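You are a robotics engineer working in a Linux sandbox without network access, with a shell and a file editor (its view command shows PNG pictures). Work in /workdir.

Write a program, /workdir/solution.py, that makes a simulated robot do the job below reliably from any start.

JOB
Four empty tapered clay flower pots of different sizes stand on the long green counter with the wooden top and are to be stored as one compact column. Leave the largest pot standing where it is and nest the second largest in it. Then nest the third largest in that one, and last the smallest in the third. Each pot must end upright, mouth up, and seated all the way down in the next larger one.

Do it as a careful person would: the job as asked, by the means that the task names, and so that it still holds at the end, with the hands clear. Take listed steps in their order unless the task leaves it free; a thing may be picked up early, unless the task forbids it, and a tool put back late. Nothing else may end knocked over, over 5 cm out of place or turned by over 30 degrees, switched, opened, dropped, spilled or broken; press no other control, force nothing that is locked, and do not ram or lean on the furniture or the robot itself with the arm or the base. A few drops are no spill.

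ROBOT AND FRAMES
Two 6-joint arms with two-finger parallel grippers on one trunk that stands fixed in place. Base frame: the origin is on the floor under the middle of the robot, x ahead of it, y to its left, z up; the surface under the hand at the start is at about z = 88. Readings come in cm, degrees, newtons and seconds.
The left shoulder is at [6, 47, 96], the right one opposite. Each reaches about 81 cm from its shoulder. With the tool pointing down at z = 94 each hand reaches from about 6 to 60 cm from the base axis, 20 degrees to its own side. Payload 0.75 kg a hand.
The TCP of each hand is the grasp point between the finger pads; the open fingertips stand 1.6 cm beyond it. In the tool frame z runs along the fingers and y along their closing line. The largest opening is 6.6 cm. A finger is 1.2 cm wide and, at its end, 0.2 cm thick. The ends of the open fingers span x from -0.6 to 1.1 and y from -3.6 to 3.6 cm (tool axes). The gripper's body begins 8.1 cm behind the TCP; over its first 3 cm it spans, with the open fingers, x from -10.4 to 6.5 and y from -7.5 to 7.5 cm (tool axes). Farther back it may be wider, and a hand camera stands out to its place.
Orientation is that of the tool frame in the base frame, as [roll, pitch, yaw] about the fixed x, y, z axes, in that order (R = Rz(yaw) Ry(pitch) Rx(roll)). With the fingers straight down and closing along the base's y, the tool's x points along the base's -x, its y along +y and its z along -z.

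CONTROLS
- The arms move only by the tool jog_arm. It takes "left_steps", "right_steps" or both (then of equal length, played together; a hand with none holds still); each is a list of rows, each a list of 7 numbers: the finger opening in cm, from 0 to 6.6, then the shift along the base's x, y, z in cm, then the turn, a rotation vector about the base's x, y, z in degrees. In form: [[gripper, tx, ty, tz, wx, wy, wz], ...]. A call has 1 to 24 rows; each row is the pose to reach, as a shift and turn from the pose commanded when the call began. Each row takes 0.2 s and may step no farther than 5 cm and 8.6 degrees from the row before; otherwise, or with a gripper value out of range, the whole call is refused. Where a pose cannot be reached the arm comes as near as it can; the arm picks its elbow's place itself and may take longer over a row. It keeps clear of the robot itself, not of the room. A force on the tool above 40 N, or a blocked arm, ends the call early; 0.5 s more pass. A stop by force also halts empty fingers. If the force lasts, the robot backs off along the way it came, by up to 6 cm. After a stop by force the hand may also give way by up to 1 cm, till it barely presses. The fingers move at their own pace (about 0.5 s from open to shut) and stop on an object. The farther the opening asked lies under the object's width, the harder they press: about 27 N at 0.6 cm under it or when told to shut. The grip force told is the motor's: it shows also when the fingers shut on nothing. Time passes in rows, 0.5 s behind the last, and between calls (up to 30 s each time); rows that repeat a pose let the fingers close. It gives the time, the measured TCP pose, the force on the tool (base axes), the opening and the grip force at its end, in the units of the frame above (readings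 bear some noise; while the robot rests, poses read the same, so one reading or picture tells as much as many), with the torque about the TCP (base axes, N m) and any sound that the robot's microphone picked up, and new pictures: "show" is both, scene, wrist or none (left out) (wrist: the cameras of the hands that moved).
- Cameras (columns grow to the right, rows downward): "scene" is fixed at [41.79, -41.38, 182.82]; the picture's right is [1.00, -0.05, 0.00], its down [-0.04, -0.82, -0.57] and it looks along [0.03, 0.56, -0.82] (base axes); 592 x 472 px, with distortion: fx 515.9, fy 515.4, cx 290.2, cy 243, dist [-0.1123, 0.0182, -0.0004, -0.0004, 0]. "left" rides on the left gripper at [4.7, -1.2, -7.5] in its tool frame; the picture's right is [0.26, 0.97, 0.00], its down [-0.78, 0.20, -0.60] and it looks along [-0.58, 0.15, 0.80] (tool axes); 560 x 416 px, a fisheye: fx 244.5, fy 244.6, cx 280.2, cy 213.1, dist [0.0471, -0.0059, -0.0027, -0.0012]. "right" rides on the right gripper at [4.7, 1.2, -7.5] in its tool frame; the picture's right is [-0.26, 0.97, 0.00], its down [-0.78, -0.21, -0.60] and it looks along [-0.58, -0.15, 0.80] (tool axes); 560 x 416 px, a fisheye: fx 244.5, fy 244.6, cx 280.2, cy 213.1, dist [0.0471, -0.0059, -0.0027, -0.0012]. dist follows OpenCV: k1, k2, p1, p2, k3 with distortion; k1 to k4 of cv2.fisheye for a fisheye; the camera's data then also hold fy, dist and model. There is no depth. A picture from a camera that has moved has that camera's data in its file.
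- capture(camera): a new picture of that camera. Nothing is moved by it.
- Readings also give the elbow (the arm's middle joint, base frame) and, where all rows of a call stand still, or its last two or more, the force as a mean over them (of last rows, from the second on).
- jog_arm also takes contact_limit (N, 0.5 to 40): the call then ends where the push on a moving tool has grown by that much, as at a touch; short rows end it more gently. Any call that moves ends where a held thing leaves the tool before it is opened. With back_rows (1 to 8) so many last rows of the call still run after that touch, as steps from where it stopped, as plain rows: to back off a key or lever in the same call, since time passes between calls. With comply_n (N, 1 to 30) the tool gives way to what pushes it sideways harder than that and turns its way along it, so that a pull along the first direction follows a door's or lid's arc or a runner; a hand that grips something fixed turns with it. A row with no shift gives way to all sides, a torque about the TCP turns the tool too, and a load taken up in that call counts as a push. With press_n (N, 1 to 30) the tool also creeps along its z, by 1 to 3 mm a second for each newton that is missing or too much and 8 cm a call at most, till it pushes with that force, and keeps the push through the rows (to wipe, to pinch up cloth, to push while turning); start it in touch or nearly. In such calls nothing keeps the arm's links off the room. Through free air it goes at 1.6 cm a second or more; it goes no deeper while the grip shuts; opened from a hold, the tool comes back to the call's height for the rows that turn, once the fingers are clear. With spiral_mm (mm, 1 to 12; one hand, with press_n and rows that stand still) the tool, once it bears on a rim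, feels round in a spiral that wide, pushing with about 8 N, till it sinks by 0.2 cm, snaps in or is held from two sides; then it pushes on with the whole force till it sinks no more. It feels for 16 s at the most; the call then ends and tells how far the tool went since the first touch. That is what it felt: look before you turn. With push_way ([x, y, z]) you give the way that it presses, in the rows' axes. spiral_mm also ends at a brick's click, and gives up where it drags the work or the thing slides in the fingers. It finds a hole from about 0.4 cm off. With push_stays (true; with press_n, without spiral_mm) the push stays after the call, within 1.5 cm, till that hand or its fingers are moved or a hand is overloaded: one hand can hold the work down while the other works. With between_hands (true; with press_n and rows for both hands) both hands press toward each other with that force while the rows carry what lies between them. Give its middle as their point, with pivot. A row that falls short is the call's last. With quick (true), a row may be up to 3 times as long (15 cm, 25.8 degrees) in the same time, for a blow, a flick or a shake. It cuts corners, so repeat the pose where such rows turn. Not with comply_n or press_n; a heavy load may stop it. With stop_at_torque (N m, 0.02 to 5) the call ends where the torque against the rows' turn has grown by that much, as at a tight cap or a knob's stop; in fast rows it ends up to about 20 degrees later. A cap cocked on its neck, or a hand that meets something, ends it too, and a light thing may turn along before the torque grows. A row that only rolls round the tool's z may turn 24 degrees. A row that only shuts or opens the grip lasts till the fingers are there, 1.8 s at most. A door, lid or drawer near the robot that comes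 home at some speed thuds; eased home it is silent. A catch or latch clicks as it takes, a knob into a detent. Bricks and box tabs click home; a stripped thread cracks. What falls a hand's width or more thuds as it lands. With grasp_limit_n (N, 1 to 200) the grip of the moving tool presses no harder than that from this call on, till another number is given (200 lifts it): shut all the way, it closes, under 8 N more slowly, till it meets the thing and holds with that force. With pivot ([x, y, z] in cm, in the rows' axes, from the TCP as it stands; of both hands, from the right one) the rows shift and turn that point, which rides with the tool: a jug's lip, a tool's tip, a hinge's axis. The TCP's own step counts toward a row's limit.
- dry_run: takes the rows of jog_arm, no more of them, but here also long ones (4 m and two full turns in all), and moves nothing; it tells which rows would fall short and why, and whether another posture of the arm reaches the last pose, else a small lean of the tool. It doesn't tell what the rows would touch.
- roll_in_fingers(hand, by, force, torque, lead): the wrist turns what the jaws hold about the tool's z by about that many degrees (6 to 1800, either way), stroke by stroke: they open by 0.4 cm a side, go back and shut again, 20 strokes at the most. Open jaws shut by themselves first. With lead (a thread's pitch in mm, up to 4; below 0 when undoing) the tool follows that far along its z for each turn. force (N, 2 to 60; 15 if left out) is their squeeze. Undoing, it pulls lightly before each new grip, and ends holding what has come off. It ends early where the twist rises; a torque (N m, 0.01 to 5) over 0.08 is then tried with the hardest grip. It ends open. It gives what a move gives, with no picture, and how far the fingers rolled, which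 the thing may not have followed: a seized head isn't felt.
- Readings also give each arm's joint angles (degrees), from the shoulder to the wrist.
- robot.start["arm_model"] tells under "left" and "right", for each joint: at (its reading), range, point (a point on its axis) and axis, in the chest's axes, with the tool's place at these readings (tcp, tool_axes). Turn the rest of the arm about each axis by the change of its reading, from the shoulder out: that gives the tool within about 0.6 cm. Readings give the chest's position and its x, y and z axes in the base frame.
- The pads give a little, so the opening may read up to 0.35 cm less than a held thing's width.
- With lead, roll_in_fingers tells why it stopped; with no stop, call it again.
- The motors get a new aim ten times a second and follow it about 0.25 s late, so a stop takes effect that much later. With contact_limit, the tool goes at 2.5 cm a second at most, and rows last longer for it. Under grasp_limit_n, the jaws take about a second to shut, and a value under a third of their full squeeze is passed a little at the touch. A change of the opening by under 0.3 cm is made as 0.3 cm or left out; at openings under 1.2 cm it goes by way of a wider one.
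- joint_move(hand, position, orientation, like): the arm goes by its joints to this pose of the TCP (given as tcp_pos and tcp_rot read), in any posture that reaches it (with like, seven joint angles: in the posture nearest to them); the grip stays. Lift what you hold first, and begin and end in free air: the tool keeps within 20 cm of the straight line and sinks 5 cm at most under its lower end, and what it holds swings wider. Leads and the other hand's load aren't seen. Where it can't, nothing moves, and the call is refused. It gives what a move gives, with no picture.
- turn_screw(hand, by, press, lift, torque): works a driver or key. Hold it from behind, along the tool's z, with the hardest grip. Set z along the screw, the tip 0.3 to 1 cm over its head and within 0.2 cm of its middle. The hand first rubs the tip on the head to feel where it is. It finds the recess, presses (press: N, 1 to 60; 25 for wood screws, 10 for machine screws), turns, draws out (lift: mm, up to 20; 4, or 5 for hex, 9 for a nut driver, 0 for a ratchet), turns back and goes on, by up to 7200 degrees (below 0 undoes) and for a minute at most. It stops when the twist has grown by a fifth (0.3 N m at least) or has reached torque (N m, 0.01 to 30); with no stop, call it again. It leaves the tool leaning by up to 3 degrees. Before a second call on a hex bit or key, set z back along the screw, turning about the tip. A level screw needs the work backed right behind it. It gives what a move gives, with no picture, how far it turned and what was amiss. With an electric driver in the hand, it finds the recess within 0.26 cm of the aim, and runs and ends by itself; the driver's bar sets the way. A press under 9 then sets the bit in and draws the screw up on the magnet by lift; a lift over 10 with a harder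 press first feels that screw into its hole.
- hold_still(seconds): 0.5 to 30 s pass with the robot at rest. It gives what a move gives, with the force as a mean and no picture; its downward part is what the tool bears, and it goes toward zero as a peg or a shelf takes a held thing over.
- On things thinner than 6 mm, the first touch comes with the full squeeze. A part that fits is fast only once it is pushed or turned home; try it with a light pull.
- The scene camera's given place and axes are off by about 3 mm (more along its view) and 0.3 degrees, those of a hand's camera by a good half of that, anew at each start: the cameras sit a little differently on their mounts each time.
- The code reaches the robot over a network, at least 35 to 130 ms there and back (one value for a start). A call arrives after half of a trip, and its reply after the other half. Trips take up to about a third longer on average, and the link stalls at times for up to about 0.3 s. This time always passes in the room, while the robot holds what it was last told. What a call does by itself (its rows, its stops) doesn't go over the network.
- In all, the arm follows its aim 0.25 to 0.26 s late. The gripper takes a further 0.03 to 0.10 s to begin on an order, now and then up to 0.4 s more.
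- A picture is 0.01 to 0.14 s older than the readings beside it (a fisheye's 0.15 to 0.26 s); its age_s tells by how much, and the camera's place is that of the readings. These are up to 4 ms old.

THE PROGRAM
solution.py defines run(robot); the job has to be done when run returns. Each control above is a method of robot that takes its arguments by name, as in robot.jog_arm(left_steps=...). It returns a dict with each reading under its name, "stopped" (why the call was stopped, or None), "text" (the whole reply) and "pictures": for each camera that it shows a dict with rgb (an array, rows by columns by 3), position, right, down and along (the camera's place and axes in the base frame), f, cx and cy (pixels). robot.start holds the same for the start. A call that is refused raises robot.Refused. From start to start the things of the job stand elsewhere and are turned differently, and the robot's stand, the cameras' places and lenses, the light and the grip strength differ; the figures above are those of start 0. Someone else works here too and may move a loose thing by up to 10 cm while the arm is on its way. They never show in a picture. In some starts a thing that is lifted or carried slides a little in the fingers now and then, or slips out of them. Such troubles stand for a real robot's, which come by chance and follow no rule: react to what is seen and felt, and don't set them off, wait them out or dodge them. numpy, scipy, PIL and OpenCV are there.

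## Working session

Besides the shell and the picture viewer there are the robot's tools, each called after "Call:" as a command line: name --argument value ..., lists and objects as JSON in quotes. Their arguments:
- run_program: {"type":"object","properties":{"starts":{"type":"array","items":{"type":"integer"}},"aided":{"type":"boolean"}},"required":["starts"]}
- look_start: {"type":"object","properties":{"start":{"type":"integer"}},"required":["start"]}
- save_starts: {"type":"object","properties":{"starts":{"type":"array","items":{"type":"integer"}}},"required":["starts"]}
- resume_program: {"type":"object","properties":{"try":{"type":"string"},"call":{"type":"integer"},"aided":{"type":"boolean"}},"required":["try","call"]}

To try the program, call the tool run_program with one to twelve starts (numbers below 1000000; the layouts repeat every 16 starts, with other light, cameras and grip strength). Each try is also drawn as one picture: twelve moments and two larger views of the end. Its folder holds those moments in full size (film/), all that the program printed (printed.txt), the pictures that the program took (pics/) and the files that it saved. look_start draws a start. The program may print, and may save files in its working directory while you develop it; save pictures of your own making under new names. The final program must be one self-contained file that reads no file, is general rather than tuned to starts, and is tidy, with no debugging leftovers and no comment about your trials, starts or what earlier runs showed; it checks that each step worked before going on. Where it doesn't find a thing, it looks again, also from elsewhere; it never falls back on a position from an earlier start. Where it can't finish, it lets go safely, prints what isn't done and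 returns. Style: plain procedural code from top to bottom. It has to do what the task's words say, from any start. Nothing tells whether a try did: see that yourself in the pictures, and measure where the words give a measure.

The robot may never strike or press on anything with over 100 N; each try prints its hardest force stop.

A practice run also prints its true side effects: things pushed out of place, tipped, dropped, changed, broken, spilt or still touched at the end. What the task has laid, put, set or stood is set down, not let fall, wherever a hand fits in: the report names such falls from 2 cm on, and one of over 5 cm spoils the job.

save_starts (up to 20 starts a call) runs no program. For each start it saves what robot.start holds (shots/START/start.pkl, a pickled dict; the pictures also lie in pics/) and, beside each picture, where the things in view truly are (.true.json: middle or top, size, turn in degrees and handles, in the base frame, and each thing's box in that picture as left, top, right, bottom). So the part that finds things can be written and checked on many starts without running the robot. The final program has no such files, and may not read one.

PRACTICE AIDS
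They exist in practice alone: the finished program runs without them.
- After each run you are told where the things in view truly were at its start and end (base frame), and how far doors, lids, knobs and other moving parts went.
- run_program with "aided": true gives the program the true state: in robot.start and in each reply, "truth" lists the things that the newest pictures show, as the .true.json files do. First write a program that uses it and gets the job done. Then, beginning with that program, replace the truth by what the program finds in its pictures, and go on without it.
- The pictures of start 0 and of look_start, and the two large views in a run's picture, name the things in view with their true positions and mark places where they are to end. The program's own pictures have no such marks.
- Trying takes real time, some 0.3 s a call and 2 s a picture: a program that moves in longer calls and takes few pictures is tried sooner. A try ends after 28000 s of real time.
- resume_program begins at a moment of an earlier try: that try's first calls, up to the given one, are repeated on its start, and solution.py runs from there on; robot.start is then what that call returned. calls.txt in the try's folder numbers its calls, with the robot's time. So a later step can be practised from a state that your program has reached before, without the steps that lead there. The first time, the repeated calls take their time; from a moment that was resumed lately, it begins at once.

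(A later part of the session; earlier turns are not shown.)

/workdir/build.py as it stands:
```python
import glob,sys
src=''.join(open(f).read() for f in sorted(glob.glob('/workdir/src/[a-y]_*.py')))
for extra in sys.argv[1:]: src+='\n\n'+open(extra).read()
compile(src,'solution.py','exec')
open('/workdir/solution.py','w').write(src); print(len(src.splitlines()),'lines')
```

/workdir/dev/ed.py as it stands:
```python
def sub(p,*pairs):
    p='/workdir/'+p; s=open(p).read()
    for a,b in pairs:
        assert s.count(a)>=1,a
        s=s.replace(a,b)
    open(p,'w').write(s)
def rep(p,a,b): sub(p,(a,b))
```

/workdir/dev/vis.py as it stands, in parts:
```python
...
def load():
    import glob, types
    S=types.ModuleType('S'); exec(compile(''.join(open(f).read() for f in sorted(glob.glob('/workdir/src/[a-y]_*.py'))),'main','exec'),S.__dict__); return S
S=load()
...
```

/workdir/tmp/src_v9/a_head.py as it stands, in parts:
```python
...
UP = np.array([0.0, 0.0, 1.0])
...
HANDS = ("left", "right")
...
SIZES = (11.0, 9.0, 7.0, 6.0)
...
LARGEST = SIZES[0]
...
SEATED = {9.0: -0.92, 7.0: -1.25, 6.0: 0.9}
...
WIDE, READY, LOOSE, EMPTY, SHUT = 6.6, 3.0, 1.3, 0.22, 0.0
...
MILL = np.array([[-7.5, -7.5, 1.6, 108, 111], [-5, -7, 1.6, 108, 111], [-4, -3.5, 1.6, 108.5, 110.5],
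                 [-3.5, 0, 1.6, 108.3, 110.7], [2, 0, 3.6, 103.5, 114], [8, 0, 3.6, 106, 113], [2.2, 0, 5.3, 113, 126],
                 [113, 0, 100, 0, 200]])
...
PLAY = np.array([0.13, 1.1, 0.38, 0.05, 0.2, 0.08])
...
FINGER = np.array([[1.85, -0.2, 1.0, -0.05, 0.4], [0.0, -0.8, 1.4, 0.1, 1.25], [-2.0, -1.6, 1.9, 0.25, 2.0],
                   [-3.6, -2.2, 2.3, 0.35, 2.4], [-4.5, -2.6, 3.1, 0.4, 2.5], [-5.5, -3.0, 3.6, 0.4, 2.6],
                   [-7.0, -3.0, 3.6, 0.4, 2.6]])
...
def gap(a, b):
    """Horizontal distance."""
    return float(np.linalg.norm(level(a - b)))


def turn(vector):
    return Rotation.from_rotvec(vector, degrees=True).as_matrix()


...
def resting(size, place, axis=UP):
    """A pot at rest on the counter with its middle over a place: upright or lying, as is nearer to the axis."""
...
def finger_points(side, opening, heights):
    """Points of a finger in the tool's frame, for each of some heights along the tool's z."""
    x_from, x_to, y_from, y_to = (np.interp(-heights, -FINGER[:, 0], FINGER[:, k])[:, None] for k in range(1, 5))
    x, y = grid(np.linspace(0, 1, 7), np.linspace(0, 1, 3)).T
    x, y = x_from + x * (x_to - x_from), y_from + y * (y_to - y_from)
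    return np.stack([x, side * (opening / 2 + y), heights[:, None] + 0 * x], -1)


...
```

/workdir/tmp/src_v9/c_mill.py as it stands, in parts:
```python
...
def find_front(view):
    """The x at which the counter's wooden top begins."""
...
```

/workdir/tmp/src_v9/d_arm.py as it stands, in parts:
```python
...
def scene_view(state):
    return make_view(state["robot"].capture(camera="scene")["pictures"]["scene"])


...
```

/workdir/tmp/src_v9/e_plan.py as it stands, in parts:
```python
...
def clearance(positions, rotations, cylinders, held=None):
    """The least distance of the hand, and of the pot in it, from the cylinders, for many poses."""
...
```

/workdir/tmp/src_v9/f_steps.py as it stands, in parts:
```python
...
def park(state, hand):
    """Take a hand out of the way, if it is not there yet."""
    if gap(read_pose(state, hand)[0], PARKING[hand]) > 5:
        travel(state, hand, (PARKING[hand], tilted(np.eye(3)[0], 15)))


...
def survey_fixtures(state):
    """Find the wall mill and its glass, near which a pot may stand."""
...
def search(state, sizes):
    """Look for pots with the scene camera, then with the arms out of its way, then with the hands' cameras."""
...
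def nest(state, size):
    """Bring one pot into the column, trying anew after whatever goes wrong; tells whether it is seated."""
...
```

View /workdir/tmp/a.png

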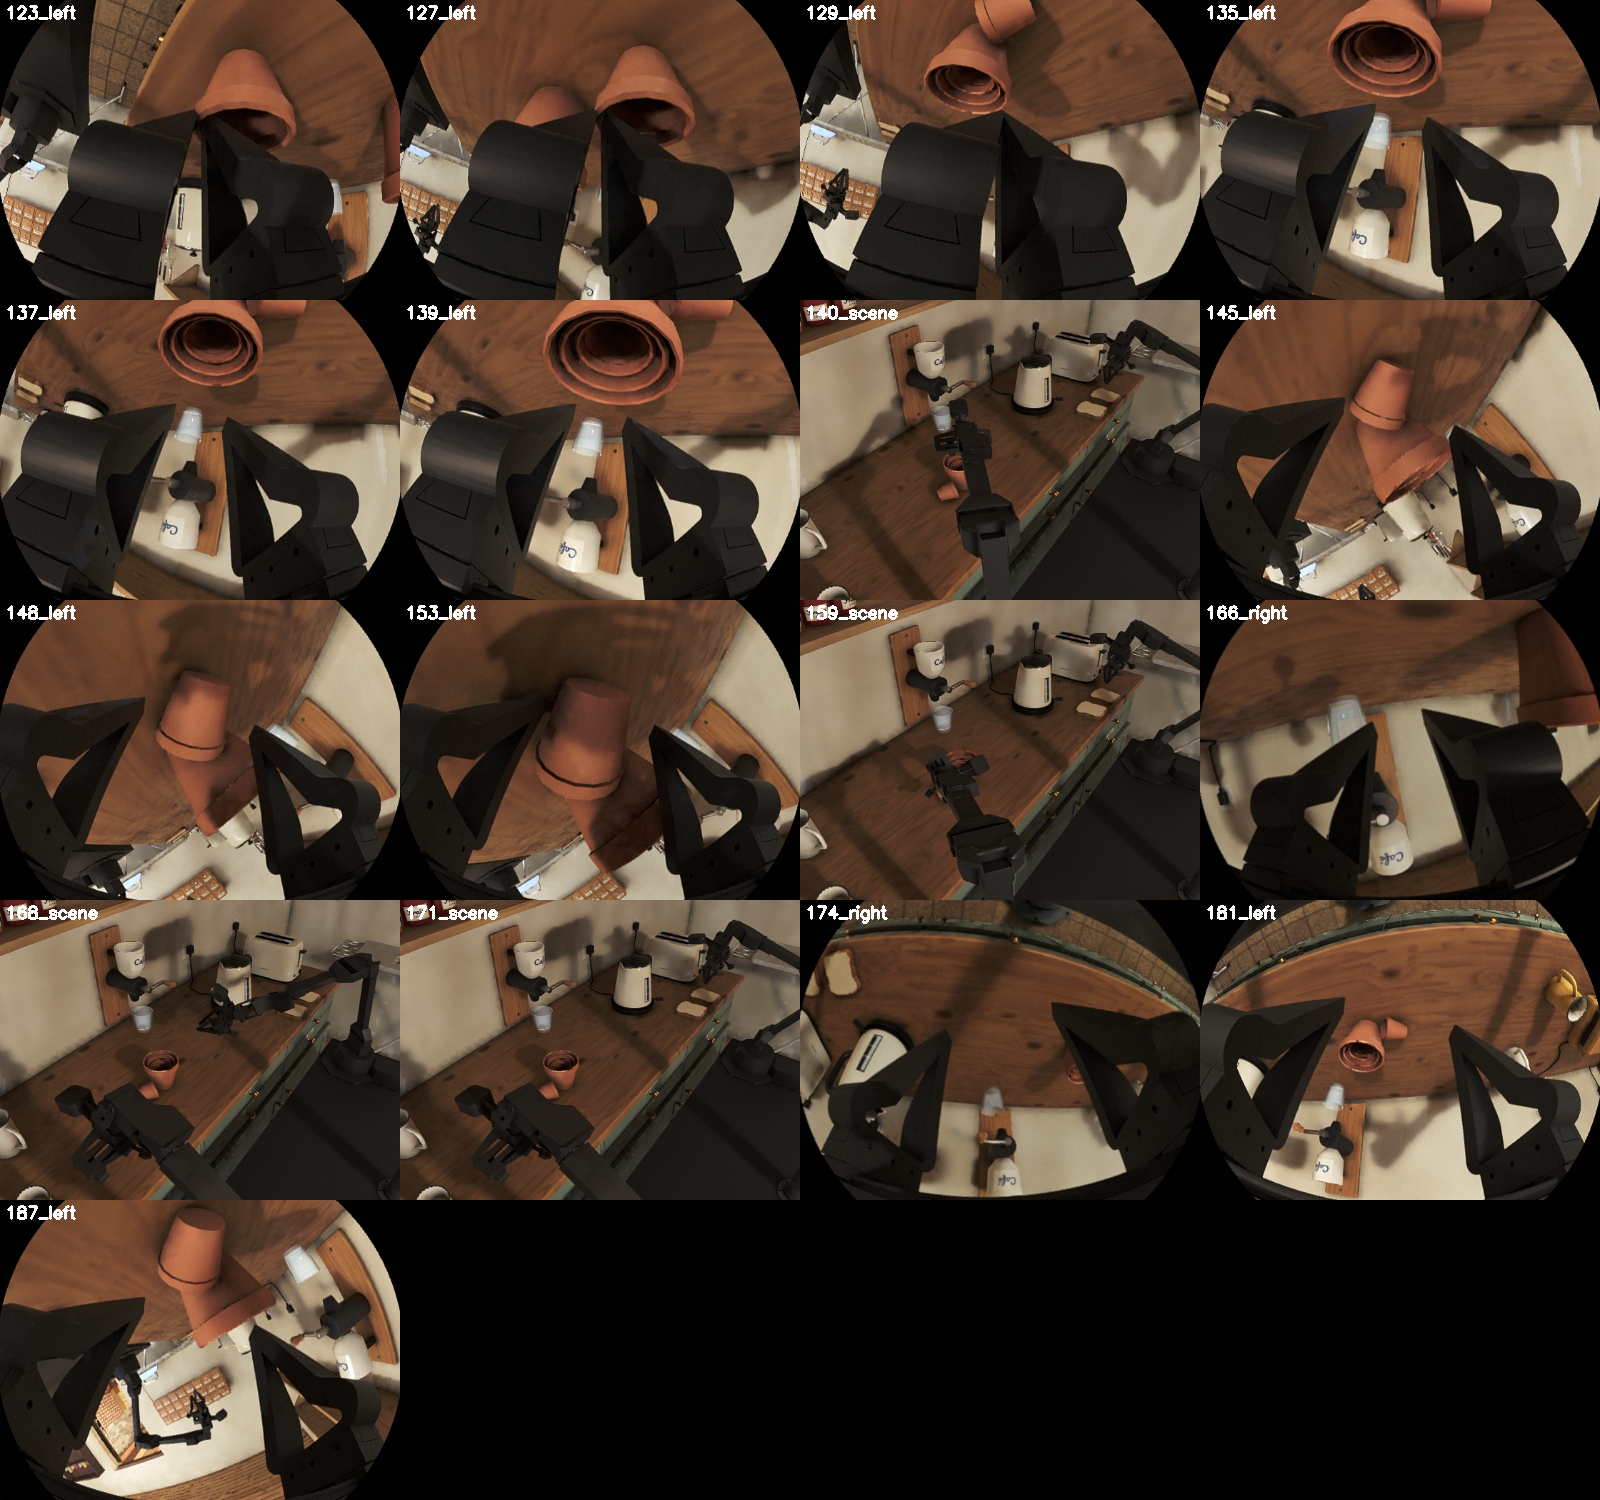

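```bash
cd /workdir && cp solution.py tmp/final_v9.py && python build.py dev/x_debug.py && cat dev/tr.sh dev/seg.sh dev/x_drop.py
```

```text
1411 lines
#!/bin/bash
for r in "$@"; do echo "== $r"; grep -v ' view ' /workdir/runs/$r/trace.txt | grep -E "STOP|failed|False|none|plan_move|look_into_column:|plan_pinch|touch:|Error|set_fingers: 0" | sed -E 's/set_fingers: 0.0 f[0-9]+ -> ([0-9.]+) .* az /w\1@/; s/<lower_into_column|<nest|<run//g' | cut -c1-150 | awk '/ w[0-9.]+@/{printf "%s ",$2; n=1; next} {if(n)print ""; n=0; print}'; done
#!/bin/bash
# seg.sh RUN from to
awk -v a=$2 -v b=$3 '/^#/{n=substr($1,2)+0} n>=a&&n<=b' /workdir/runs/$1/trace.txt | sed -E 's/hand_view<//; s/<lower_into_column|<nest|<run|<settle|<squeeze_home//g' | cut -c1-${4:-150}
def _scatter(robot):
    state = {"robot": robot, "reading": robot.start, "pots": {}, "rims": {LARGEST: 0.0}, "flat": None, "held": None, "failed": [],
             "fixtures": np.zeros((0, 5)), "aim": {}, "play": {hand: (-PLAY, PLAY) for hand in HANDS}, "lean": {hand: np.eye(3) for hand in HANDS}, "opening": {hand: WIDE for hand in HANDS}}
    dice=np.random.default_rng(int(robot.start['pictures']['scene']['rgb'].sum())%100000)
    def truth():
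        T=[t for c in ('scene','left','right') for t in robot.capture(camera=c)['truth'] if t['name']=='clay pot']; o={}
        for t in T:
            if 'centre' in t: o[round(t['size'][0])]=t
        return o
    def refresh():
        for D,t in truth().items():
            state['pots'][float(D)]=resting(float(D),t['centre']) if t['tilt']<20 else make_pot(float(D),np.array(t['centre'])+[0,0,.45*D])
    for hand in HANDS: park(state,hand)
    search(state,SIZES); survey_fixtures(state); park(state,'right'); refresh()
    for size in SIZES[1:]:
        for n in range(3):
            places=grid(np.arange(38,61,1.),np.arange(-24,14,1.),[COUNTER]); C=obstacles(state,[size])
            room=(np.linalg.norm(places[:,None,:2]-C[:,:2],axis=-1)-C[:,2]).min(1)-size/2
            places=places[room>min(5,room.max()-.5)]
            for k in range(8):
                goal=resting(size,places[dice.integers(len(places))]); h=dice.uniform(2,12); goal['mouth'][2]+=h
                move=best_move(state,state['pots'][size],goal,False)
                if move['cost']<40: break
            else: break
            if not pick(state,move): refresh(); continue
            hand=move['hand']; travel(state,hand,holding(state['held'],goal,move['put_heading']),state['held'])
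            t0=[t for t in robot.capture(camera=hand)['truth'] if t['name']=='clay pot' and 'centre' in t and round(t['size'][0])==size][0]
            set_fingers(state,hand,0.9); let_go(state,hand); park(state,hand); t=truth().get(round(size)); refresh()
            if t is None: print(size,'gone'); break
            print(f"{size:.0f} h{t0['centre'][2]-88-.45*size:.0f} t{t['tilt']} d{gap(np.array(t['centre']),np.array(t0['centre'])):.0f}",end='; ')
            if t['tilt']>20: break
    print('calls',robot.n)
    scene_view(state)
    for st in [("right", [30, -25, 118], [1, 0.4, 0], 10), ("left", [30, 15, 118], [1, -0.5, 0], 10),("right", [42, -28, 114], [1, 0, 0], 20)]: look_from(state,*st)
run=_scatter
```

Call:
run_program --starts '[91]' --aided true

```text
start 91: the program ran to its end; ended at 223 s after 143 calls; force stops 0; side effects: none; picture: runs/040_start91/film.png
truly, at the start (base frame, cm): clay pot middle [34.3, 8.6, 92.0], turned 1.0 degrees; clay pot middle [55.6, -20.2, 91.1], turned 134.0 degrees; clay pot top [34.3, 8.6, 88.5], turned 1.0 degrees; clay pot middle [35.7, -8.3, 90.7], turned 39.0 degrees; clay pot top [55.6, -20.2, 88.5], turned 134.0 degrees; batter jug middle [41.9, 54.8, 93.0], turned 30.0 degrees; clay pot middle [52.9, 2.9, 92.9], turned 11.0 degrees; coffee mill crank middle [70.5, -18.8, 109.5], turned to 0.0 degrees (shut 0.0, open 360.0)
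truly, at the end (base frame, cm): clay pot middle [52.7, 3.0, 92.9], turned 1.0 degrees; clay pot top [52.7, 3.0, 88.5], turned 1.0 degrees; clay pot middle [52.7, 3.0, 92.6], turned -179.0 degrees; clay pot top [52.7, 3.0, 89.4], turned 1.0 degrees; clay pot middle [52.7, 3.0, 94.0], turned 46.0 degrees; clay pot top [52.7, 3.0, 89.9], turned -179.0 degrees; batter jug middle [41.9, 54.8, 93.0], turned 30.0 degrees; slice of bread middle [37.4, -63.0, 88.7]; kettle lid middle [60.1, -53.5, 109.5], turned to -0.0 degrees (shut 0.0, open 82.0); kettle switch middle [50.3, -58.7, 91.8], turned to 0.0 degrees (shut 0.0, open 14.0); kettle middle [60.0, -56.3, 99.4], turned -90.0 degrees; kettle base middle [60.0, -53.2, 89.1], turned -90.0 degrees; slice of bread middle [37.4, -78.0, 88.7]
truly, parts that move: coffee mill crank turns from 0 (shut) to 360 (open) degrees: 0 at the start, 0 to 0 on the way, 0 at the end; kettle lid turns from 0 (shut) to 82 (open) degrees: -0 at the start, -0 to -0 on the way, -0 at the end; kettle switch turns from 0 (shut) to 14 (open) degrees: 0 at the start, 0 to 0 on the way, 0 at the end; Bougies drawer slides from 0 (shut) to 409 (open) mm: 0 at the start, 0 to 0 on the way, 0 at the end; Bouchons drawer slides from 0 (shut) to 409 (open) mm: 0 at the start, 0 to 0 on the way, 0 at the end; Moules drawer slides from 0 (shut) to 409 (open) mm: 0 at the start, 0 to 0 on the way, 0 at the end
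```

```bash
cd /workdir && grep -E "set_fingers: 0|look_into_column:" runs/040_start91/trace.txt | head -12 | cut -c1-170; ls dev; cat dev/x_moved.py | head -30; cat dev/t_loss.py; cat dev/vis.py
```

```text
#26 set_fingers: 0.0 f3 -> 0.46 lean [0.3 1.8 -0.2] az -24
#27 set_fingers: 0.0 f200 -> 0.41 lean [0.3 1.8 -0.2] az -24
#43 set_fingers: 0.0 f200 -> 0.39 lean [1.1 2.6 -0.8] az -60
#63 look_into_column: 9.0 -0.87 true [0.0 0.0 -0.9] col [52.8 3.0]y-1 t0 dyaw 0
#75 set_fingers: 0.0 f200 -> 0.39 lean [-0.2 1.8 0.2] az 30
#92 look_into_column: 7.0 -1.25 true [0.0 0.0 -2.1] col [52.7 3.1]y0 t0 dyaw 0
#104 set_fingers: 0.0 f200 -> 0.71 lean [0.5 2.3 -0.3] az -48
#111 set_fingers: 0.0 f200 -> 0.57 lean [1.2 2.5 -0.9] az -66
#121 set_fingers: 0.0 f200 -> 0.39 lean [-0.3 1.3 0.1] az -30
#140 look_into_column: 6.0 0.90 true [0.0 0.0 -1.2] col [52.7 3.0]y1 t1 dyaw 0
calib.py
calib2.py
calls.py
col.py
cols.py
cz.py
data.py
depth.py
ed.py
explore_lib.py
geo.py
kin.py
lg.py
mk_deep.py
mont.py
plot.py
polar.py
prof.py
raw.py
rect.py
seg.sh
sm.py
t_clay.py
t_col.py
t_cover.py
t_cv.py
t_drive.py
t_edge.py
t_find.py
t_flat.py
t_harm.py
t_harm2.py
t_held.py
t_jump.py
t_lag.py
t_loss.py
t_m.py
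t_mill.py
t_mill2.py
t_mill3.py
t_miss.py
t_phase.py
t_pinch.py
t_plan.py
t_pol.py
t_refit.py
t_rel.py
t_scan.py
t_scan2.py
t_scene.py
t_seat.py
t_show.py
t_slide.py
t_tau.py
t_tau2.py
t_tilt.py
t_tol.py
t_tone.py
t_tr.py
t_tr2.py
t_w.py
t_wall.py
tr.sh
track.py
vis.py
x_debug.py
x_deep.py
x_deep2.py
x_depth.py
x_drop.py
x_feel.py
x_inside.py
x_mill.py
x_moved.py
x_noop.py
x_skew.py
x_spread.py
x_touch.py
x_twist.py
x_wall.py
zoom.py
_pm=plan_move; _done=set(); _dice=None
def plan_move(state,size):
    global _dice
    if _dice is None: _dice=np.random.default_rng(int(state['robot'].start['pictures']['scene']['rgb'].sum())%100000)
    if size not in _done:
        _done.add(size)
        who=size if _dice.random()<0.6 else LARGEST
        for k in range(200):
            d=_dice.uniform(4,10)*turn(_dice.uniform(0,360)*UP)[0]; m=state['pots'][who]['mouth']+d
            C=obstacles(state,[who])
            if (np.linalg.norm(m[:2]-C[:,:2],axis=1)-C[:,2]).min()>who/2+1 and 34<m[0]<66 and -28<m[1]<20:
                state['pots'][who]=dict(state['pots'][who],mouth=m); print(f'{size:.0f}: belief of {who:.0f} off by',np.round(d[:2]),end='; '); break
    return _pm(state,size)
import pickle,glob,numpy as np,sys
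for f in sorted(sum([glob.glob(f'runs/{a}*/log.pkl') for a in sys.argv[1:]],[])):
    L=pickle.load(open(f,'rb')); P={}; 
    def pots(e): return {round(t['size'][0]):t for t in e[4] or [] if t['name']=='clay pot' and 'centre' in t}
    for i,e in enumerate(L):
        if e[0]=='view': P.update(pots(e)); lv=e
        if e[0]=='call' and e[4]['stopped'] and 'left the tool' in e[4]['stopped']:
            h='left' if 'left_steps' in e[3] else 'right'; tcp=np.array(e[4][h+'_tcp_pos'])
            if not lv[3] or not P: 
                lv=[v for v in L[:i] if v[0]=='view' and v[3]][-1]
            t0=lv[3][1][0]
            D=min([d for d in P if d<11] ,key=lambda d:np.linalg.norm(np.array(P[d]['centre'])-t0)-0.01*P[d]['centre'][2]); off=np.array(P[D]['centre'])-t0
            at=tcp+off; Q={}
            for v in [v for v in L[i:] if v[0]=='view'][:3]: Q.update(pots(v))
            w=[x for x in L[i:] if x[0]=='drive'][0][-1]
            q=Q.get(D); col=np.array(P[11]['centre'])
            print(f.split('/')[1],e[1],h[0],D,'foot h %.1f'%(at[2]-.45*D-88),'at',at[:2].round(),'col d %.0f'%np.linalg.norm((at-col)[:2]),'off',off[:2].round(),'->',None if q is None else ((np.array(q['centre'])-at)[:2].round(),'t',q['tilt'],'IN' if np.linalg.norm((np.array(q['centre'])-col)[:2])<1.5 else ''),w.split('<',1)[1][:40])
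import cv2, numpy as np
def load():
    import glob, types
    S=types.ModuleType('S'); exec(compile(''.join(open(f).read() for f in sorted(glob.glob('/workdir/src/[a-y]_*.py'))),'main','exec'),S.__dict__); return S
S=load()
def draw(rgb,view,pots,scale=2,gamma=.65,mask=None,rim=()):
    im=(255*(rgb[:,:,::-1]/255.)**gamma).astype(np.uint8)
    im=cv2.resize(im,None,fx=scale,fy=scale,interpolation=cv2.INTER_CUBIC)
    if mask is not None:
        cs,_=cv2.findContours(cv2.resize((mask>0).astype(np.uint8),None,fx=scale,fy=scale,interpolation=cv2.INTER_NEAREST),cv2.RETR_LIST,cv2.CHAIN_APPROX_NONE); cv2.drawContours(im,cs,-1,(255,255,0),1)
    for k,p in enumerate(list(pots)+list(rim)):
        if p is None: continue
        X,n,rt=S.pot_edges(view,p,k>=len(pots))
        for q,t in zip((S.project(view,X)+.5)*scale-.5,rt): cv2.circle(im,tuple(np.round(q).astype(int)),1,(0,255,0) if t==0 else (0,255,255),-1)
    return im
```

```bash
cd /workdir && cat > dev/x_resume.py <<'E'
def _resume(robot):
    state = {"robot": robot, "reading": robot.start, "pots": {}, "rims": {LARGEST: 0.0}, "flat": None, "held": None, "failed": [], "origin": None, "front": None,
             "fixtures": np.zeros((0, 5)), "aim": {}, "play": {hand: (-PLAY, PLAY) for hand in HANDS}, "lean": {hand: np.eye(3) for hand in HANDS}, "opening": {hand: WIDE for hand in HANDS}}
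    state['reading']=robot.hold_still(seconds=0.5)
    for h in HANDS: state['opening'][h]=float(np.clip(state['reading'][h+'_opening'],0,6.6))
    T={round(t['size'][0]):t for c in ('scene','left','right') for t in robot.capture(camera=c)['truth'] if t['name']=='clay pot' and 'centre' in t}
    top=0
    for D in SIZES[1:]:
        if round(D) in T and gap(np.array(T[round(D)]['centre']),np.array(T[11]['centre']))<1: top+=SEATED[D]; state['rims'][D]=top
        else: break
    state['flat']=turn((T[11]['yaw']+22.5)*UP)[:,0]
    state['pots'][LARGEST]=resting(LARGEST,np.array(T[11]['centre']))
    state['front']=find_front(scene_view(state))
    search(state,[D for D in SIZES if D not in state['rims']])
    if _SURVEY: survey_fixtures(state)
    else: state['fixtures']=np.vstack([MILL+[70.5+7.4,-18.8,0,0,0],[75,-18.8,7,0,97]])
    for D in SIZES[1:]:
        if D not in state['rims'] and not nest(state,D): print('NOT DONE',D); break
    for h in HANDS: park(state,h)
_SURVEY=False
run=_resume
E
grep -E "find_mill|find_glass" runs/040_start91/trace.txt; cat build.py
```

```text
#5 find_mill: [74.8 -13.9 1.5 -3.1 1.3] 0.47
#5 find_glass: [78.3 -16.9] 0.79
#9 find_mill: [74.0 -13.6 1.2 -3.8 0.9] 0.58
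#9 find_glass: [77.5 -16.6] 0.80
import glob,sys
src=''.join(open(f).read() for f in sorted(glob.glob('/workdir/src/[a-y]_*.py')))
for extra in sys.argv[1:]: src+='\n\n'+open(extra).read()
compile(src,'solution.py','exec')
open('/workdir/solution.py','w').write(src); print(len(src.splitlines()),'lines')
```

```bash
cd /workdir && python - <<'E'
import sys; sys.path.insert(0,'dev')
from ed import rep
rep('dev/x_resume.py',"""    if _SURVEY: survey_fixtures(state)
    else: state['fixtures']=np.vstack([MILL+[70.5+7.4,-18.8,0,0,0],[75,-18.8,7,0,97]])
""","""    C=[t for c in ('scene','left','right') for t in robot.capture(camera=c)['truth'] if t['name']=='coffee mill crank' and 'centre' in t]
    if not C: survey_fixtures(state)
    else: m=np.array(C[0]['centre'][:2])+[4,3.8]; state['fixtures']=np.vstack([MILL+[*m,0,0,0],[m[0]+3.3,m[1]-2,4,0,97]])
""")
E
python build.py dev/x_debug.py dev/x_resume.py; grep -n "_run\b\|run=" solution.py
```

```text
1435 lines
1402:_run=run
1405:    try: _run(_ST['robot'])
1435:run=_resume
```

```bash
cd /workdir && python build.py dev/x_resume.py dev/x_debug.py
```

```text
1435 lines
```

Call:
resume_program --try "039_start91" --call 115 --aided true

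```text
start 91: the program ran to its end; ended at 277 s after 48 calls; force stops 2, the hardest at 40 N; side effects: clay pot tipped; picture: runs/041_start91/film.png
truly, at the start (base frame, cm): clay pot middle [34.3, 8.6, 92.0], turned 1.0 degrees; clay pot middle [55.6, -20.2, 91.1], turned 134.0 degrees; clay pot top [34.3, 8.6, 88.5], turned 1.0 degrees; clay pot middle [35.7, -8.3, 90.7], turned 39.0 degrees; clay pot top [55.6, -20.2, 88.5], turned 134.0 degrees; batter jug middle [41.9, 54.8, 93.0], turned 30.0 degrees; clay pot middle [52.9, 2.9, 92.9], turned 11.0 degrees; coffee mill crank middle [70.5, -18.8, 109.5], turned to 0.0 degrees (shut 0.0, open 360.0)
truly, at the end (base frame, cm): clay pot middle [52.2, 2.9, 92.9], turned -4.0 degrees; clay pot top [52.2, 2.9, 88.5], turned -4.0 degrees; clay pot middle [52.2, 2.9, 92.6], turned 131.0 degrees; clay pot top [52.2, 2.9, 89.4], turned -4.0 degrees; clay pot middle [51.9, 10.6, 90.4], turned -4.0 degrees; clay pot top [52.2, 2.8, 89.9], turned 131.0 degrees; batter jug middle [41.9, 54.8, 93.0], turned 30.0 degrees; slice of bread middle [37.4, -63.0, 88.7]; kettle lid middle [60.1, -53.5, 109.5], turned to -0.0 degrees (shut 0.0, open 82.0); kettle switch middle [50.3, -58.7, 91.8], turned to 0.0 degrees (shut 0.0, open 14.0); kettle middle [60.0, -56.3, 99.4], turned -90.0 degrees; kettle base middle [60.0, -53.2, 89.1], turned -90.0 degrees; slice of bread middle [37.4, -78.0, 88.7]
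truly, parts that move: coffee mill crank turns from 0 (shut) to 360 (open) degrees: 0 at the start, 0 to 0 on the way, 0 at the end; kettle lid turns from 0 (shut) to 82 (open) degrees: -0 at the start, -0 to -0 on the way, -0 at the end; kettle switch turns from 0 (shut) to 14 (open) degrees: 0 at the start, 0 to 0 on the way, 0 at the end; Bougies drawer slides from 0 (shut) to 409 (open) mm: 0 at the start, 0 to 0 on the way, 0 at the end; Bouchons drawer slides from 0 (shut) to 409 (open) mm: 0 at the start, 0 to 0 on the way, 0 at the end; Moules drawer slides from 0 (shut) to 409 (open) mm: 0 at the start, 0 to 0 on the way, 0 at the end; Serviettes drawer slides from 0 (shut) to 409 (open) mm: 0 at the start, 0 to 0 on the way, 0 at the end
NOT DONE 6.0
```

```bash
cd /workdir && dev/seg.sh 041_start91 0 99 190
```

```text
#5 view 1 scene_view<<module>   11:[52.2 2.9 92.9]t0y-4 9:[52.2 2.9 92.9]t0y-4 7:[52.2 2.9 92.6]t1y131 6:[51.8 10.7 90.4]t78y-5
#5 find_front: 32.3
#6 view 2 scene_view<search   11:[52.2 2.9 92.9]t0y-4 9:[52.2 2.9 92.9]t0y-4 7:[52.2 2.9 92.6]t1y131 6:[51.8 10.7 90.4]t78y-5
#6 find_pots: 6L-111:[52.6 10.5]0.95 11:[52.2 2.9]0.90
#9 plan_move: 6.0 left t105 s-0 o6.6 c45 h-33>-41 nest False goal [43.3 -5.7 91.0]
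#13 view 8 close_in<pinch tcp [48.0 16.9 98.2] open 6.6  11:[52.2 2.9 92.9]t0y-4 9:[52.2 2.9 92.9]t0y-4 7:[52.2 2.9 92.6]t1y131 6:[51.8 10.7 90.4]t78y-5
     fit 6 sight<close_in<pinch at [51.40 8.97 90.82] d [-0.25 0.92 -0.17] ax [-26.7 -50.2] m 0.87 n 38 0.1s
#15 view 12 close_in<pinch tcp [50.0 15.5 94.3] open 6.6  11:[52.2 2.9 92.9]t0y-4 9:[52.2 2.9 92.9]t0y-4 7:[52.2 2.9 92.6]t1y131 6:[51.8 10.7 90.4]t78y-5
     fit 6 sight<close_in<pinch at [51.41 8.44 90.09] d [0.01 -0.53 -0.73] ax [-33.5 -45.2] m 0.88 n 44 0.1s
#15 close_in: False
#16 pinch: False
#16 pick: False
#16 plan_move: 6.0 left t125 s-0 o6.6 c82 h-47>-57 nest False goal [42.7 -6.2 91.0]
#19 view 19 close_in<pinch tcp [52.4 19.7 95.9] open 6.6  11:[52.2 2.9 92.9]t0y-4 9:[52.2 2.9 92.9]t0y-4 7:[52.2 2.9 92.6]t1y131 6:[51.8 10.7 90.4]t78y-5
     fit 6 sight<close_in<pinch at [51.44 8.70 90.37] d [0.03 0.26 0.28] ax [-28.8 -48.7] m 0.80 n 30 0.1s
#21 view 23 close_in<pinch tcp [51.9 16.6 92.9] open 6.6  11:[52.2 2.9 92.9]t0y-4 9:[52.2 2.9 92.9]t0y-4 7:[52.2 2.9 92.6]t1y131 6:[51.8 10.7 90.4]t78y-5
     fit 6 sight<close_in<pinch at [51.19 8.30 89.99] d [-0.25 -0.40 -0.38] ax [-28.1 -49.6] m 0.88 n 37 0.1s
#24 reach: failed miss [0.5 0.3 1.0] close_in<pinch<pick
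#24 close_in: False
#26 pinch: False
#26 pick: False
#26 plan_move: 6.0 left t105 s-0 o6.6 c76 h-36>-50 nest False goal [43.0 -6.0 91.0]
#29 view 38 close_in<pinch tcp [48.5 16.9 98.3] open 6.6  11:[52.2 2.9 92.9]t0y-4 9:[52.2 2.9 92.9]t0y-4 7:[52.2 2.9 92.6]t1y131 6:[51.9 10.6 90.4]t78y-4
     fit 6 sight<close_in<pinch at [51.42 8.60 90.78] d [0.23 0.30 0.79] ax [-26.3 -50.4] m 0.83 n 37 0.1s
#33 view 46 close_in<pinch tcp [50.1 15.1 94.2] open 6.6  11:[52.2 2.9 92.9]t0y-4 9:[52.2 2.9 92.9]t0y-4 7:[52.2 2.9 92.6]t1y131 6:[51.9 10.6 90.4]t78y-4
     fit 6 sight<close_in<pinch at [51.59 8.11 90.23] d [0.17 -0.49 -0.54] ax [-29.7 -47.8] m 0.87 n 43 0.1s
#34 STOP stopped in row 7 (left hand): the force on the tool passed its limit at 40 N (the readings are from after the stop); the commanded pose is now the measured one | stops so far: 1, th
#34 reach: failed miss [-0.3 0.7 1.2] close_in<pinch<pick
#34 close_in: False
#35 pinch: False
#35 pick: False
#35 plan_move: 6.0 left t105 s-0 o6.6 c84 h-42>-52 nest False goal [42.9 -6.1 91.0]
#38 view 55 close_in<pinch tcp [49.7 17.3 97.9] open 6.6  11:[52.2 2.9 92.9]t0y-4 9:[52.2 2.9 92.9]t0y-4 7:[52.2 2.9 92.6]t1y131 6:[51.9 10.6 90.4]t78y-4
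     fit 6 sight<close_in<pinch at [51.44 8.85 90.64] d [-0.15 0.74 0.40] ax [-27.4 -49.7] m 0.87 n 38 0.0s
#42 view 63 close_in<pinch tcp [50.4 15.4 94.1] open 6.6  11:[52.2 2.9 92.9]t0y-4 9:[52.2 2.9 92.9]t0y-4 7:[52.2 2.9 92.6]t1y131 6:[51.9 10.6 90.4]t78y-4
     fit 6 sight<close_in<pinch at [51.55 8.22 90.29] d [0.11 -0.63 -0.35] ax [-30.0 -47.2] m 0.84 n 42 0.0s
#43 STOP stopped in row 6 (left hand): the force on the tool passed its limit at 40 N (the readings are from after the stop); the commanded pose is now the measured one | stops so far: 2, th
#43 reach: failed miss [-0.6 1.1 1.3] close_in<pinch<pick
#43 close_in: False
#44 pinch: False
#44 pick: False
#44 plan_move: none
#44 nest: False
END  9:[52.2 2.9 92.9]t0y-4 7:[52.2 2.9 92.6]t1y131 6:[51.9 10.6 90.4]t78y-4
```

```bash
cd /workdir && python dev/t_loss.py 02 03 2>&1 | cut -c1-190 | tail -70; cat dev/t_cover.py; nproc
```

```text
028_start11 131 l 6 foot h 12.0 at [55. 16.] col d 13 off [3. 1.] -> (array([-5., -3.]), 't', 78, '') travel<carry
028_start15 42 r 9 foot h 4.2 at [ 46. -12.] col d 0 off [-2.  4.] -> (array([-0., -0.]), 't', 0, 'IN') lower_into_column<nest
028_start22 136 r 6 foot h 5.7 at [ 49. -14.] col d 13 off [-1.  2.] -> (array([ 3., -5.]), 't', 0, '') travel<carry
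029_start20 40 r 7 foot h 0.6 at [52.  0.] col d 0 off [-0. -1.] -> (array([ 0., -1.]), 't', 2, 'IN') back_off<twist
032_start25 94 l 7 foot h 2.1 at [44. 18.] col d 15 off [2. 2.] -> (array([-2.,  0.]), 't', 0, '') travel<carry
032_start31 75 r 7 foot h 3.2 at [ 59. -22.] col d 17 off [ 2. -1.] -> (array([3., 5.]), 't', 0, '') travel<carry
032_start33 81 r 7 foot h 12.3 at [ 49. -17.] col d 11 off [ 2. -2.] -> (array([2., 2.]), 't', 78, '') travel<carry
032_start39 88 r 7 foot h 2.9 at [ 54. -28.] col d 18 off [ 1. -3.] -> (array([4., 0.]), 't', 0, '') travel<carry
032_start39 109 r 7 foot h 5.7 at [ 48. -23.] col d 12 off [0. 3.] -> (array([ 3., -6.]), 't', 0, '') travel<carry
035_start2 125 r 7 foot h 3.5 at [ 58. -29.] col d 22 off [ 2. -2.] -> (array([ 2., -0.]), 't', 0, '') travel<carry
036_start48 52 l 9 foot h 10.9 at [59.  4.] col d 0 off [4. 2.] -> (array([-0., -0.]), 't', 0, 'IN') lower_into_column<nest
036_start48 99 l 7 foot h 11.8 at [58. 10.] col d 7 off [2. 1.] -> (array([7., 7.]), 't', 180, '') lower_into_column<nest
036_start56 74 r 7 foot h 2.7 at [ 45. -23.] col d 17 off [-1.  3.] -> (array([ 3., -4.]), 't', 0, '') travel<carry
036_start58 196 l 6 foot h 2.7 at [38. -6.] col d 25 off [3. 0.] -> (array([-20.,  -1.]), 't', 78, '') pick<nest
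037_start58 97 r 7 foot h 8.3 at [67. -9.] col d 17 off [ 2. -1.] -> (array([0., 1.]), 't', 0, '') travel<carry
038_start69 53 l 9 foot h 2.6 at [40.  8.] col d 16 off [-2. -5.] -> (array([1., 7.]), 't', 0, '') travel<carry
038_start73 149 l 6 foot h 2.2 at [37. -2.] col d 19 off [2. 2.] -> (array([-1., -1.]), 't', 0, '') pick<nest
038_start73 183 l 6 foot h 2.6 at [37.  3.] col d 17 off [2. 2.] -> (array([-3., -5.]), 't', 0, '') travel<carry
038_start73 209 l 6 foot h 2.2 at [35. -2.] col d 21 off [3. 2.] -> (array([-2., -1.]), 't', 0, '') pick<nest
from vis import S; import numpy as np,sys,time
from multiprocessing import Pool
size=float(sys.argv[1])
def job(a):
    x,y,az=a; pot=S.resting(size,np.array([x,y,0.]),S.turn(az*S.UP)[:,0])
    st={'pots':{11.:S.resting(11.,np.array([53.,-3,0])),size:pot},'flat':None,'rims':{11.0:0,9.0:-.95,7.0:-2.25},'fixtures':np.vstack([S.MILL+[75,-25,0,0,0],[76,-27,4,0,97]])}
    if S.gap(S.middle_of(pot),st['pots'][11.]['mouth'])<4.5+.5*size: return ' ',0
    t=time.time(); m=S.plan_move(st,size)
    return 'X' if m is None else ('.' if m['cost']<25 else 'o') if S.is_upright(m['goal']) else ('t' if m['cost']<35 else 'T'),time.time()-t
XS=(32,42,52,63); YS=(9,-3,-15,-32); R=Pool(2).map(job,[(x,y,az) for y in YS for x in XS for az in range(0,360,45)])
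s=''.join(r[0] for r in R)
for i,y in enumerate(YS): print(f'{y:4d}',' '.join(f'{x}:'+s[(i*4+k)*8:(i*4+k+1)*8] for k,x in enumerate(XS)))
print(np.mean([r[1] for r in R]),np.max([r[1] for r in R]))
2
```

```bash
cd /workdir && cat > tmp/q.py <<'E'
import sys; sys.path.insert(0,'dev')
from vis import S
import numpy as np, pickle
L=pickle.load(open('runs/041_start91/log.pkl','rb'))
for e in L:
    if e[0]=='call' and e[1] in (22,23,24,34,43):
        r=e[4]; p=np.array(r['left_tcp_pos']); R=S.Rotation.from_euler('xyz',r['left_tcp_rot'],degrees=True).as_matrix()
        P=np.vstack([S.finger_points(s,6.6,S.FINGER[:,0]) for s in (-1,1)]).reshape(-1,3)
        print(e[1],p,'closing',R[:,1].round(2),'along',R[:,2].round(2),'lowest finger z',(p+P@R.T)[:,2].min().round(2),'model',S.clearance(p,R,S.COUNTER_TOP).round(2),r['left_contact_force'])
E
python tmp/q.py
```

```text
22 [53.14 12.95 91.6 ] closing [ 0.66 -0.27  0.7 ] along [ 0.2  -0.83 -0.52] lowest finger z 87.56 model 1.03 [5.7, 5.3, 8.5]
23 [52.96 12.79 91.5 ] closing [ 0.66 -0.26  0.7 ] along [ 0.21 -0.84 -0.51] lowest finger z 87.46 model 0.93 [5.7, 6.6, 10.2]
24 [52.89 12.71 91.53] closing [ 0.65 -0.28  0.71] along [ 0.2  -0.83 -0.52] lowest finger z 87.48 model 0.95 [3.3, 4.8, 11.1]
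34 [52.32 12.57 91.86] closing [ 0.67 -0.24  0.7 ] along [ 0.4  -0.68 -0.61] lowest finger z 87.77 model 1.24 [12.1, -4.6, 1.5]
43 [52.03 13.07 91.82] closing [ 0.68 -0.24  0.69] along [ 0.38 -0.69 -0.62] lowest finger z 87.75 model 1.21 [8.1, -3.9, 0.4]
```

```bash
cd /workdir && ls shots | tr '\n' ' '; cat dev/data.py | head -30; grep -n "clearance(\|grazing(\|awkwardness(\|best_heading(\|is_upright(" src/*.py | cut -c1-170; python - <<'E'
import glob,re
for n in range(64,80):
    f=glob.glob(f'/workdir/runs/03[68]_start{n}/trace.txt')+glob.glob(f'/workdir/runs/03[26]_start{n-16}/trace.txt')+glob.glob(f'/workdir/runs/03[2]_start{n-32}/trace.txt')+glob.glob(f'/workdir/runs/03[2]_start{n-48}/trace.txt')
    if not f: print(n,'none'); continue
    t=open(f[0]).read()
    print(n%16,re.search(r'11:\[[^\]]*\]',t).group(0),re.findall(r'find_front: (\S+)',t),re.findall(r'find_mill: \[(\S+ \S+)',t)[-1],re.findall(r'find_glass: (.*)',t)[-1])
E
```

```text
0 1 10 11 12 13 14 15 16 17 18 19 2 20 21 22 23 24 25 26 27 28 29 3 30 31 34 37 38 4 45 5 6 7 8 9 import json, pickle, numpy as np
def start(s): return pickle.load(open(f'/workdir/shots/{s}/start.pkl','rb'))
def things(s):
    seen={}
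    for c in ['scene','left','right']:
        t=json.load(open(f'/workdir/shots/{s}/pics/000_{c}.true.json'))
        for th in t['things']:
            if 'centre' in th: seen[(th['name'],tuple(th['centre']))]=th
    return list(seen.values())
def pots(s):
    return sorted([(t['size'][0],t['centre'][0],t['centre'][1]) for t in things(s) if t['name']=='clay pot'],reverse=True)
src/a_head.py:128:def is_upright(pot):
src/e_plan.py:12:        for depth, radius in ((0, 0.5),) if is_upright(pot) else ((0.25, 0.55), (0.65, 0.42)):
src/e_plan.py:17:def clearance(positions, rotations, cylinders, held=None):
src/e_plan.py:43:def grazing(positions, rotations, held=None):
src/e_plan.py:45:    return 40 * np.maximum(1.2 - clearance(positions, rotations, COUNTER_TOP, held), 0)
src/e_plan.py:96:    if is_upright(pot):
src/e_plan.py:103:def awkwardness(hand, poses, stations, cylinders):
src/e_plan.py:107:    return (strain(hand, positions, rotations).max(0) + crowding(clearance(positions, rotations, cylinders).min(0))
src/e_plan.py:108:            + grazing(positions, rotations).max(0))
src/e_plan.py:111:def best_heading(hand, held, pot, stations, cylinders, flat=None, before=None):
src/e_plan.py:117:    if not is_upright(pot):
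src/e_plan.py:122:    costs = awkwardness(hand, poses, stations, cylinders)
src/e_plan.py:152:    costs = crowding(clearance(positions, rotations, obstacles(state), held)) + grazing(positions, rotations, held)
src/e_plan.py:170:    if not is_upright(goal):
src/e_plan.py:172:    tilts = range(21, 72, 3) if is_upright(pot) else [*range(-66, -11, 6), *range(12, 67, 6)]
src/e_plan.py:191:            pick_cost, pick_heading = best_heading(hand, held, pot, approach(pot, opening), around_pot)
src/e_plan.py:193:            put_cost, put_heading = best_heading(hand, held, goal, stations, around_goal, flat, picking)
src/e_plan.py:206:            cost, heading = best_heading(hand, held, pot, approach(pot, opening), cylinders)
src/e_plan.py:233:    move = best_move(state, pot, goal, True) if is_upright(pot) else {"cost": np.inf}
src/e_plan.py:237:    for place, cramped in free_places(state, pot, 57) + ([] if is_upright(pot) else free_places(state, pot, 41)):
src/e_plan.py:241:    if not is_upright(pot) and min(move["cost"] for _, move in options) > 45:
src/e_plan.py:270:        distance = clearance(positions, rotations, cylinders, held)
src/e_plan.py:271:        costs = 1 + crowding(distance) + grazing(positions, rotations, held) + 0.3 * strain(hand, positions, rotations)
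src/e_plan.py:276:    if distance[index].min() < min(clearance(*start, cylinders, held) - 0.3, 0):
src/f_steps.py:74:    lean = 3 + doubt if is_upright(pot) else 6 + 3 * doubt
src/f_steps.py:78:    if not is_upright(pot):
src/f_steps.py:120:        costs = awkwardness(hand, (positions, rotations), [{}], obstacles(state, [LARGEST]))
src/f_steps.py:194:        costs = awkwardness(hand, pose_at(asides), [{}], obstacles(state, [size]))
0 11:[58.9 3.8 92.9] ['30.5'] 75.2 -15.0 [79.2 -20.5] 0.66
1 11:[50.3 -6.0 92.9] ['24.5'] 69.2 -29.2 [70.2 -29.7] 0.69
2 11:[53.8 -7.7 92.9] ['29.5'] 75.5 -30.5 [77.0 -30.5] 0.72
3 11:[48.1 -1.5 92.9] ['25.0'] 69.4 -19.6 [70.9 -19.6] 0.36
4 11:[52.5 0.2 92.9] ['30.0'] 73.8 -24.6 [77.3 -28.6] 0.77
5 11:[54.9 0.4 92.9] ['31.6'] 74.7 -15.0 [78.7 -19.0] 0.78
6 11:[59.2 -5.1 92.9] ['30.0'] 74.7 -24.8 [78.7 -29.3] 0.74
7 11:[50.7 -10.3 92.9] ['31.0'] 74.5 -29.3 [78.0 -32.8] 0.79
8 11:[46.6 -5.0 92.9] [] 69.3 -29.0 [70.3 -29.5] 0.77
9 11:[54.0 6.4 92.9] ['25.0'] 70.3 -9.6 [73.8 -14.1] 0.70
10 11:[60.0 5.7 92.9] ['35.2'] 80.2 -10.1 [83.7 -15.1] 0.55
11 11:[52.9 2.9 92.9] ['30.0'] 73.7 -13.3 [77.7 -16.3] 0.82
12 11:[45.0 6.1 92.9] [] 69.9 -19.9 [70.4 -19.9] 0.42
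13 11:[48.3 -14.5 92.9] [] 69.1 -38.3 [69.6 -39.3] 0.74
14 11:[48.0 -4.6 92.9] ['24.9'] 70.8 -21.2 [72.8 -25.7] 0.56
15 11:[45.5 -12.3 92.9] [] 69.3 -30.0 [69.8 -30.5] 0.54
```

```bash
cd /workdir && diff -rq src tmp/src_v9; cat src/e_plan.py | sed -n 1,130p
```

```text
# ---------------------------------------------------------------- planning

def obstacles(state, leave_out=()):
    """What stands about, as upright cylinders: x, y, radius, bottom, top."""
    rows = list(state["fixtures"])
    for size, pot in state["pots"].items():
        if size in leave_out:
            continue
        top = ring(pot, 1, 0)[:, 2].max()
        for depth, radius in ((0, 0.5),) if is_upright(pot) else ((0.25, 0.55), (0.65, 0.42)):
            rows.append([*(pot["mouth"] - depth * size * pot["axis"])[:2], radius * size, 0, top])
    return np.array(rows).reshape(-1, 5)


def clearance(positions, rotations, cylinders, held=None):
    """The least distance of the hand, and of the pot in it, from the cylinders, for many poses."""
    spheres = HAND
    if held is not None:
        spheres = np.vstack([HAND] + [[*(held["mouth"] - depth * held["size"] * held["axis"]), radius * held["size"]]
                                      for depth, radius in ((0.15, 0.52), (0.55, 0.42))])
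    middles = (positions[..., None, :] + spheres[:, :3] @ np.swapaxes(rotations, -1, -2))[..., None, :]
    aside = np.linalg.norm(middles[..., :2] - cylinders[:, :2], axis=-1) - cylinders[:, 2]
    above = np.maximum(middles[..., 2] - cylinders[:, 4], cylinders[:, 3] - middles[..., 2])
    distance = np.hypot(np.maximum(aside, 0), np.maximum(above, 0)) + np.minimum(np.maximum(aside, above), 0)
    return (distance - spheres[:, 3:]).min((-1, -2), initial=99)


def strain(hand, positions, rotations):
    """A cost for poses that stretch the arm out or bring a joint near its end."""
    joints, stretch = joints_of(hand, positions.reshape(-1, 3), rotations.reshape(-1, 3, 3))
    beyond = np.maximum(np.maximum(JOINT_RANGE[:, 0] - joints, joints - JOINT_RANGE[:, 1]), 0).sum(1)
    cost = 100 * np.maximum(stretch - FULL_STRETCH, 0) + 0.5 * np.maximum(stretch - 54.5, 0) ** 2 + 10 * beyond
    return (cost + (joints[:, 3] / 50) ** 2).reshape(positions.shape[:-1])


def crowding(distance):
    """A cost for passing things at a small distance."""
    return 1.5 * np.maximum(3.5 - distance, 0) ** 2 + 40 * np.maximum(0.7 - distance, 0)


def grazing(positions, rotations, held=None):
    """A cost for poses that bring the hand, or the pot in it, close to the counter."""
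    return 40 * np.maximum(1.2 - clearance(positions, rotations, COUNTER_TOP, held), 0)


def brink(state, positions, rotations, held):
    """A cost for poses that hold a pot near the counter's front edge."""
    return 0.15 * np.maximum(state["front"] + 9 - (positions + rotations @ middle_of(held))[..., 0], 0) ** 2


def by_collar(size, tilt, side):
    """A pot in the tool's frame when the fingers are on its collar at one side."""
    heading = np.eye(3)[0]
    rotation = tilted(heading, tilt)
    tip = side * (size - WALL) / 2 * rotation[:, 1] + PINCH_DEPTH[size] * (np.tan(np.radians(tilt)) / 2 * heading - UP)
    return in_tool(make_pot(size, np.zeros(3)), (tip - rotation @ FINGERTIP, rotation))


def by_foot(size, tilt):
    """A pot in the tool's frame when its foot is between the fingers."""
    rotation = tilted(np.eye(3)[0], tilt)
    tip = 0.4 * rotation[:, 2] - (HEIGHT * size - (0.9 if size > 8 else 1.8)) * UP
    return in_tool(make_pot(size, np.zeros(3)), (tip - rotation @ FINGERTIP, rotation))


def by_inside(size, rim, tilt):
    """The largest pot in the tool's frame when the fingers are inside a nested pot with its rim at that height."""
    heading = np.eye(3)[0]
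    rotation = tilted(heading, tilt)
    tip = (SPREAD_DEPTH[size] + 0.2) * np.tan(np.radians(tilt)) * heading + (rim - SPREAD_DEPTH[size]) * UP
    return in_tool(make_pot(LARGEST, np.zeros(3)), (tip - rotation @ FINGERTIP, rotation))


def holding(held, pot, heading):
    """The pose that puts a held pot where the given one is, with the pads along a heading (one or many)."""
    own = unit(np.cross([0, 1, 0], held["axis"]))
    heading = unit(heading - pot["axis"] * (heading @ pot["axis"])[..., None])
    frame = np.stack([heading, np.cross(pot["axis"], heading), pot["axis"] + 0 * heading], -1)
    rotation = frame @ np.stack([own, np.cross(held["axis"], own), held["axis"]])
    return pot["mouth"] - rotation @ held["mouth"], rotation


def withdrawn(pose, back=0, lift=0, out=0, shift=0, tilt=0):
    """One pose or many, drawn back against its tilt, lifted, drawn out along the fingers, shifted and tilted more."""
    heading = unit(level(pose[1][..., 2]))
    position = pose[0] + shift + lift * UP - back * heading - out * pose[1][..., 2]
    return position, turn(tilt * np.cross(heading, UP)) @ pose[1]


def approach(pot, opening):
    """The stations on the way to a grip: into the column, onto a collar, onto a lying pot's foot, or into its mouth."""
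    if opening == LOOSE:
        return {"back": 7, "lift": 7, "tilt": 4}, {"back": 1, "lift": 4.2, "tilt": 7}, {}
    if is_upright(pot):
        return {"back": 7, "lift": 5}, {"lift": 3.2}, {}
    if opening == WIDE:
        return {"out": 8, "lift": 2}, {"out": 4.5}, {}
    return {"out": 6.5, "lift": 2, "shift": 2.4 * pot["axis"]}, {"out": 1.5, "shift": 2.4 * pot["axis"]}, {}


def awkwardness(hand, poses, stations, cylinders):
    """For each of many poses a cost of taking the hand there through the stations."""
    stops = [withdrawn(poses, **station) for station in stations]
    positions, rotations = (np.array([stop[k] for stop in stops]) for k in (0, 1))
    return (strain(hand, positions, rotations).max(0) + crowding(clearance(positions, rotations, cylinders).min(0))
            + grazing(positions, rotations).max(0))


def best_heading(hand, held, pot, stations, cylinders, flat=None, before=None):
    """The cost and the heading at which a hand best holds a pot at its place and at the stations on the way there.

    With the direction of a flat, and for a pot that lies on one, only headings along its flats count.
    With the hand's pose before, turning from there counts too.
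    """
    if not is_upright(pot):
        flat = unit(np.cross(pot["axis"], UP))
    first, step = (np.eye(3)[0], 6) if flat is None else (flat, FLAT_TO_FLAT)
    headings = turn(np.outer(range(0, 360, step), pot["axis"])) @ first
    poses = holding(held, pot, headings)
    costs = awkwardness(hand, poses, stations, cylinders)
    if before is not None:
        spins = turn_between(before[1], poses[1])
        midway = (before[0] + poses[0]) / 2, turn(spins / 2) @ before[1]
        costs += (np.linalg.norm(spins, axis=1) / 45) ** 2 + np.clip(strain(hand, *midway) - 100, 0, 30)
    return costs.min(), headings[np.argmin(costs)]


def in_column(state, size):
```

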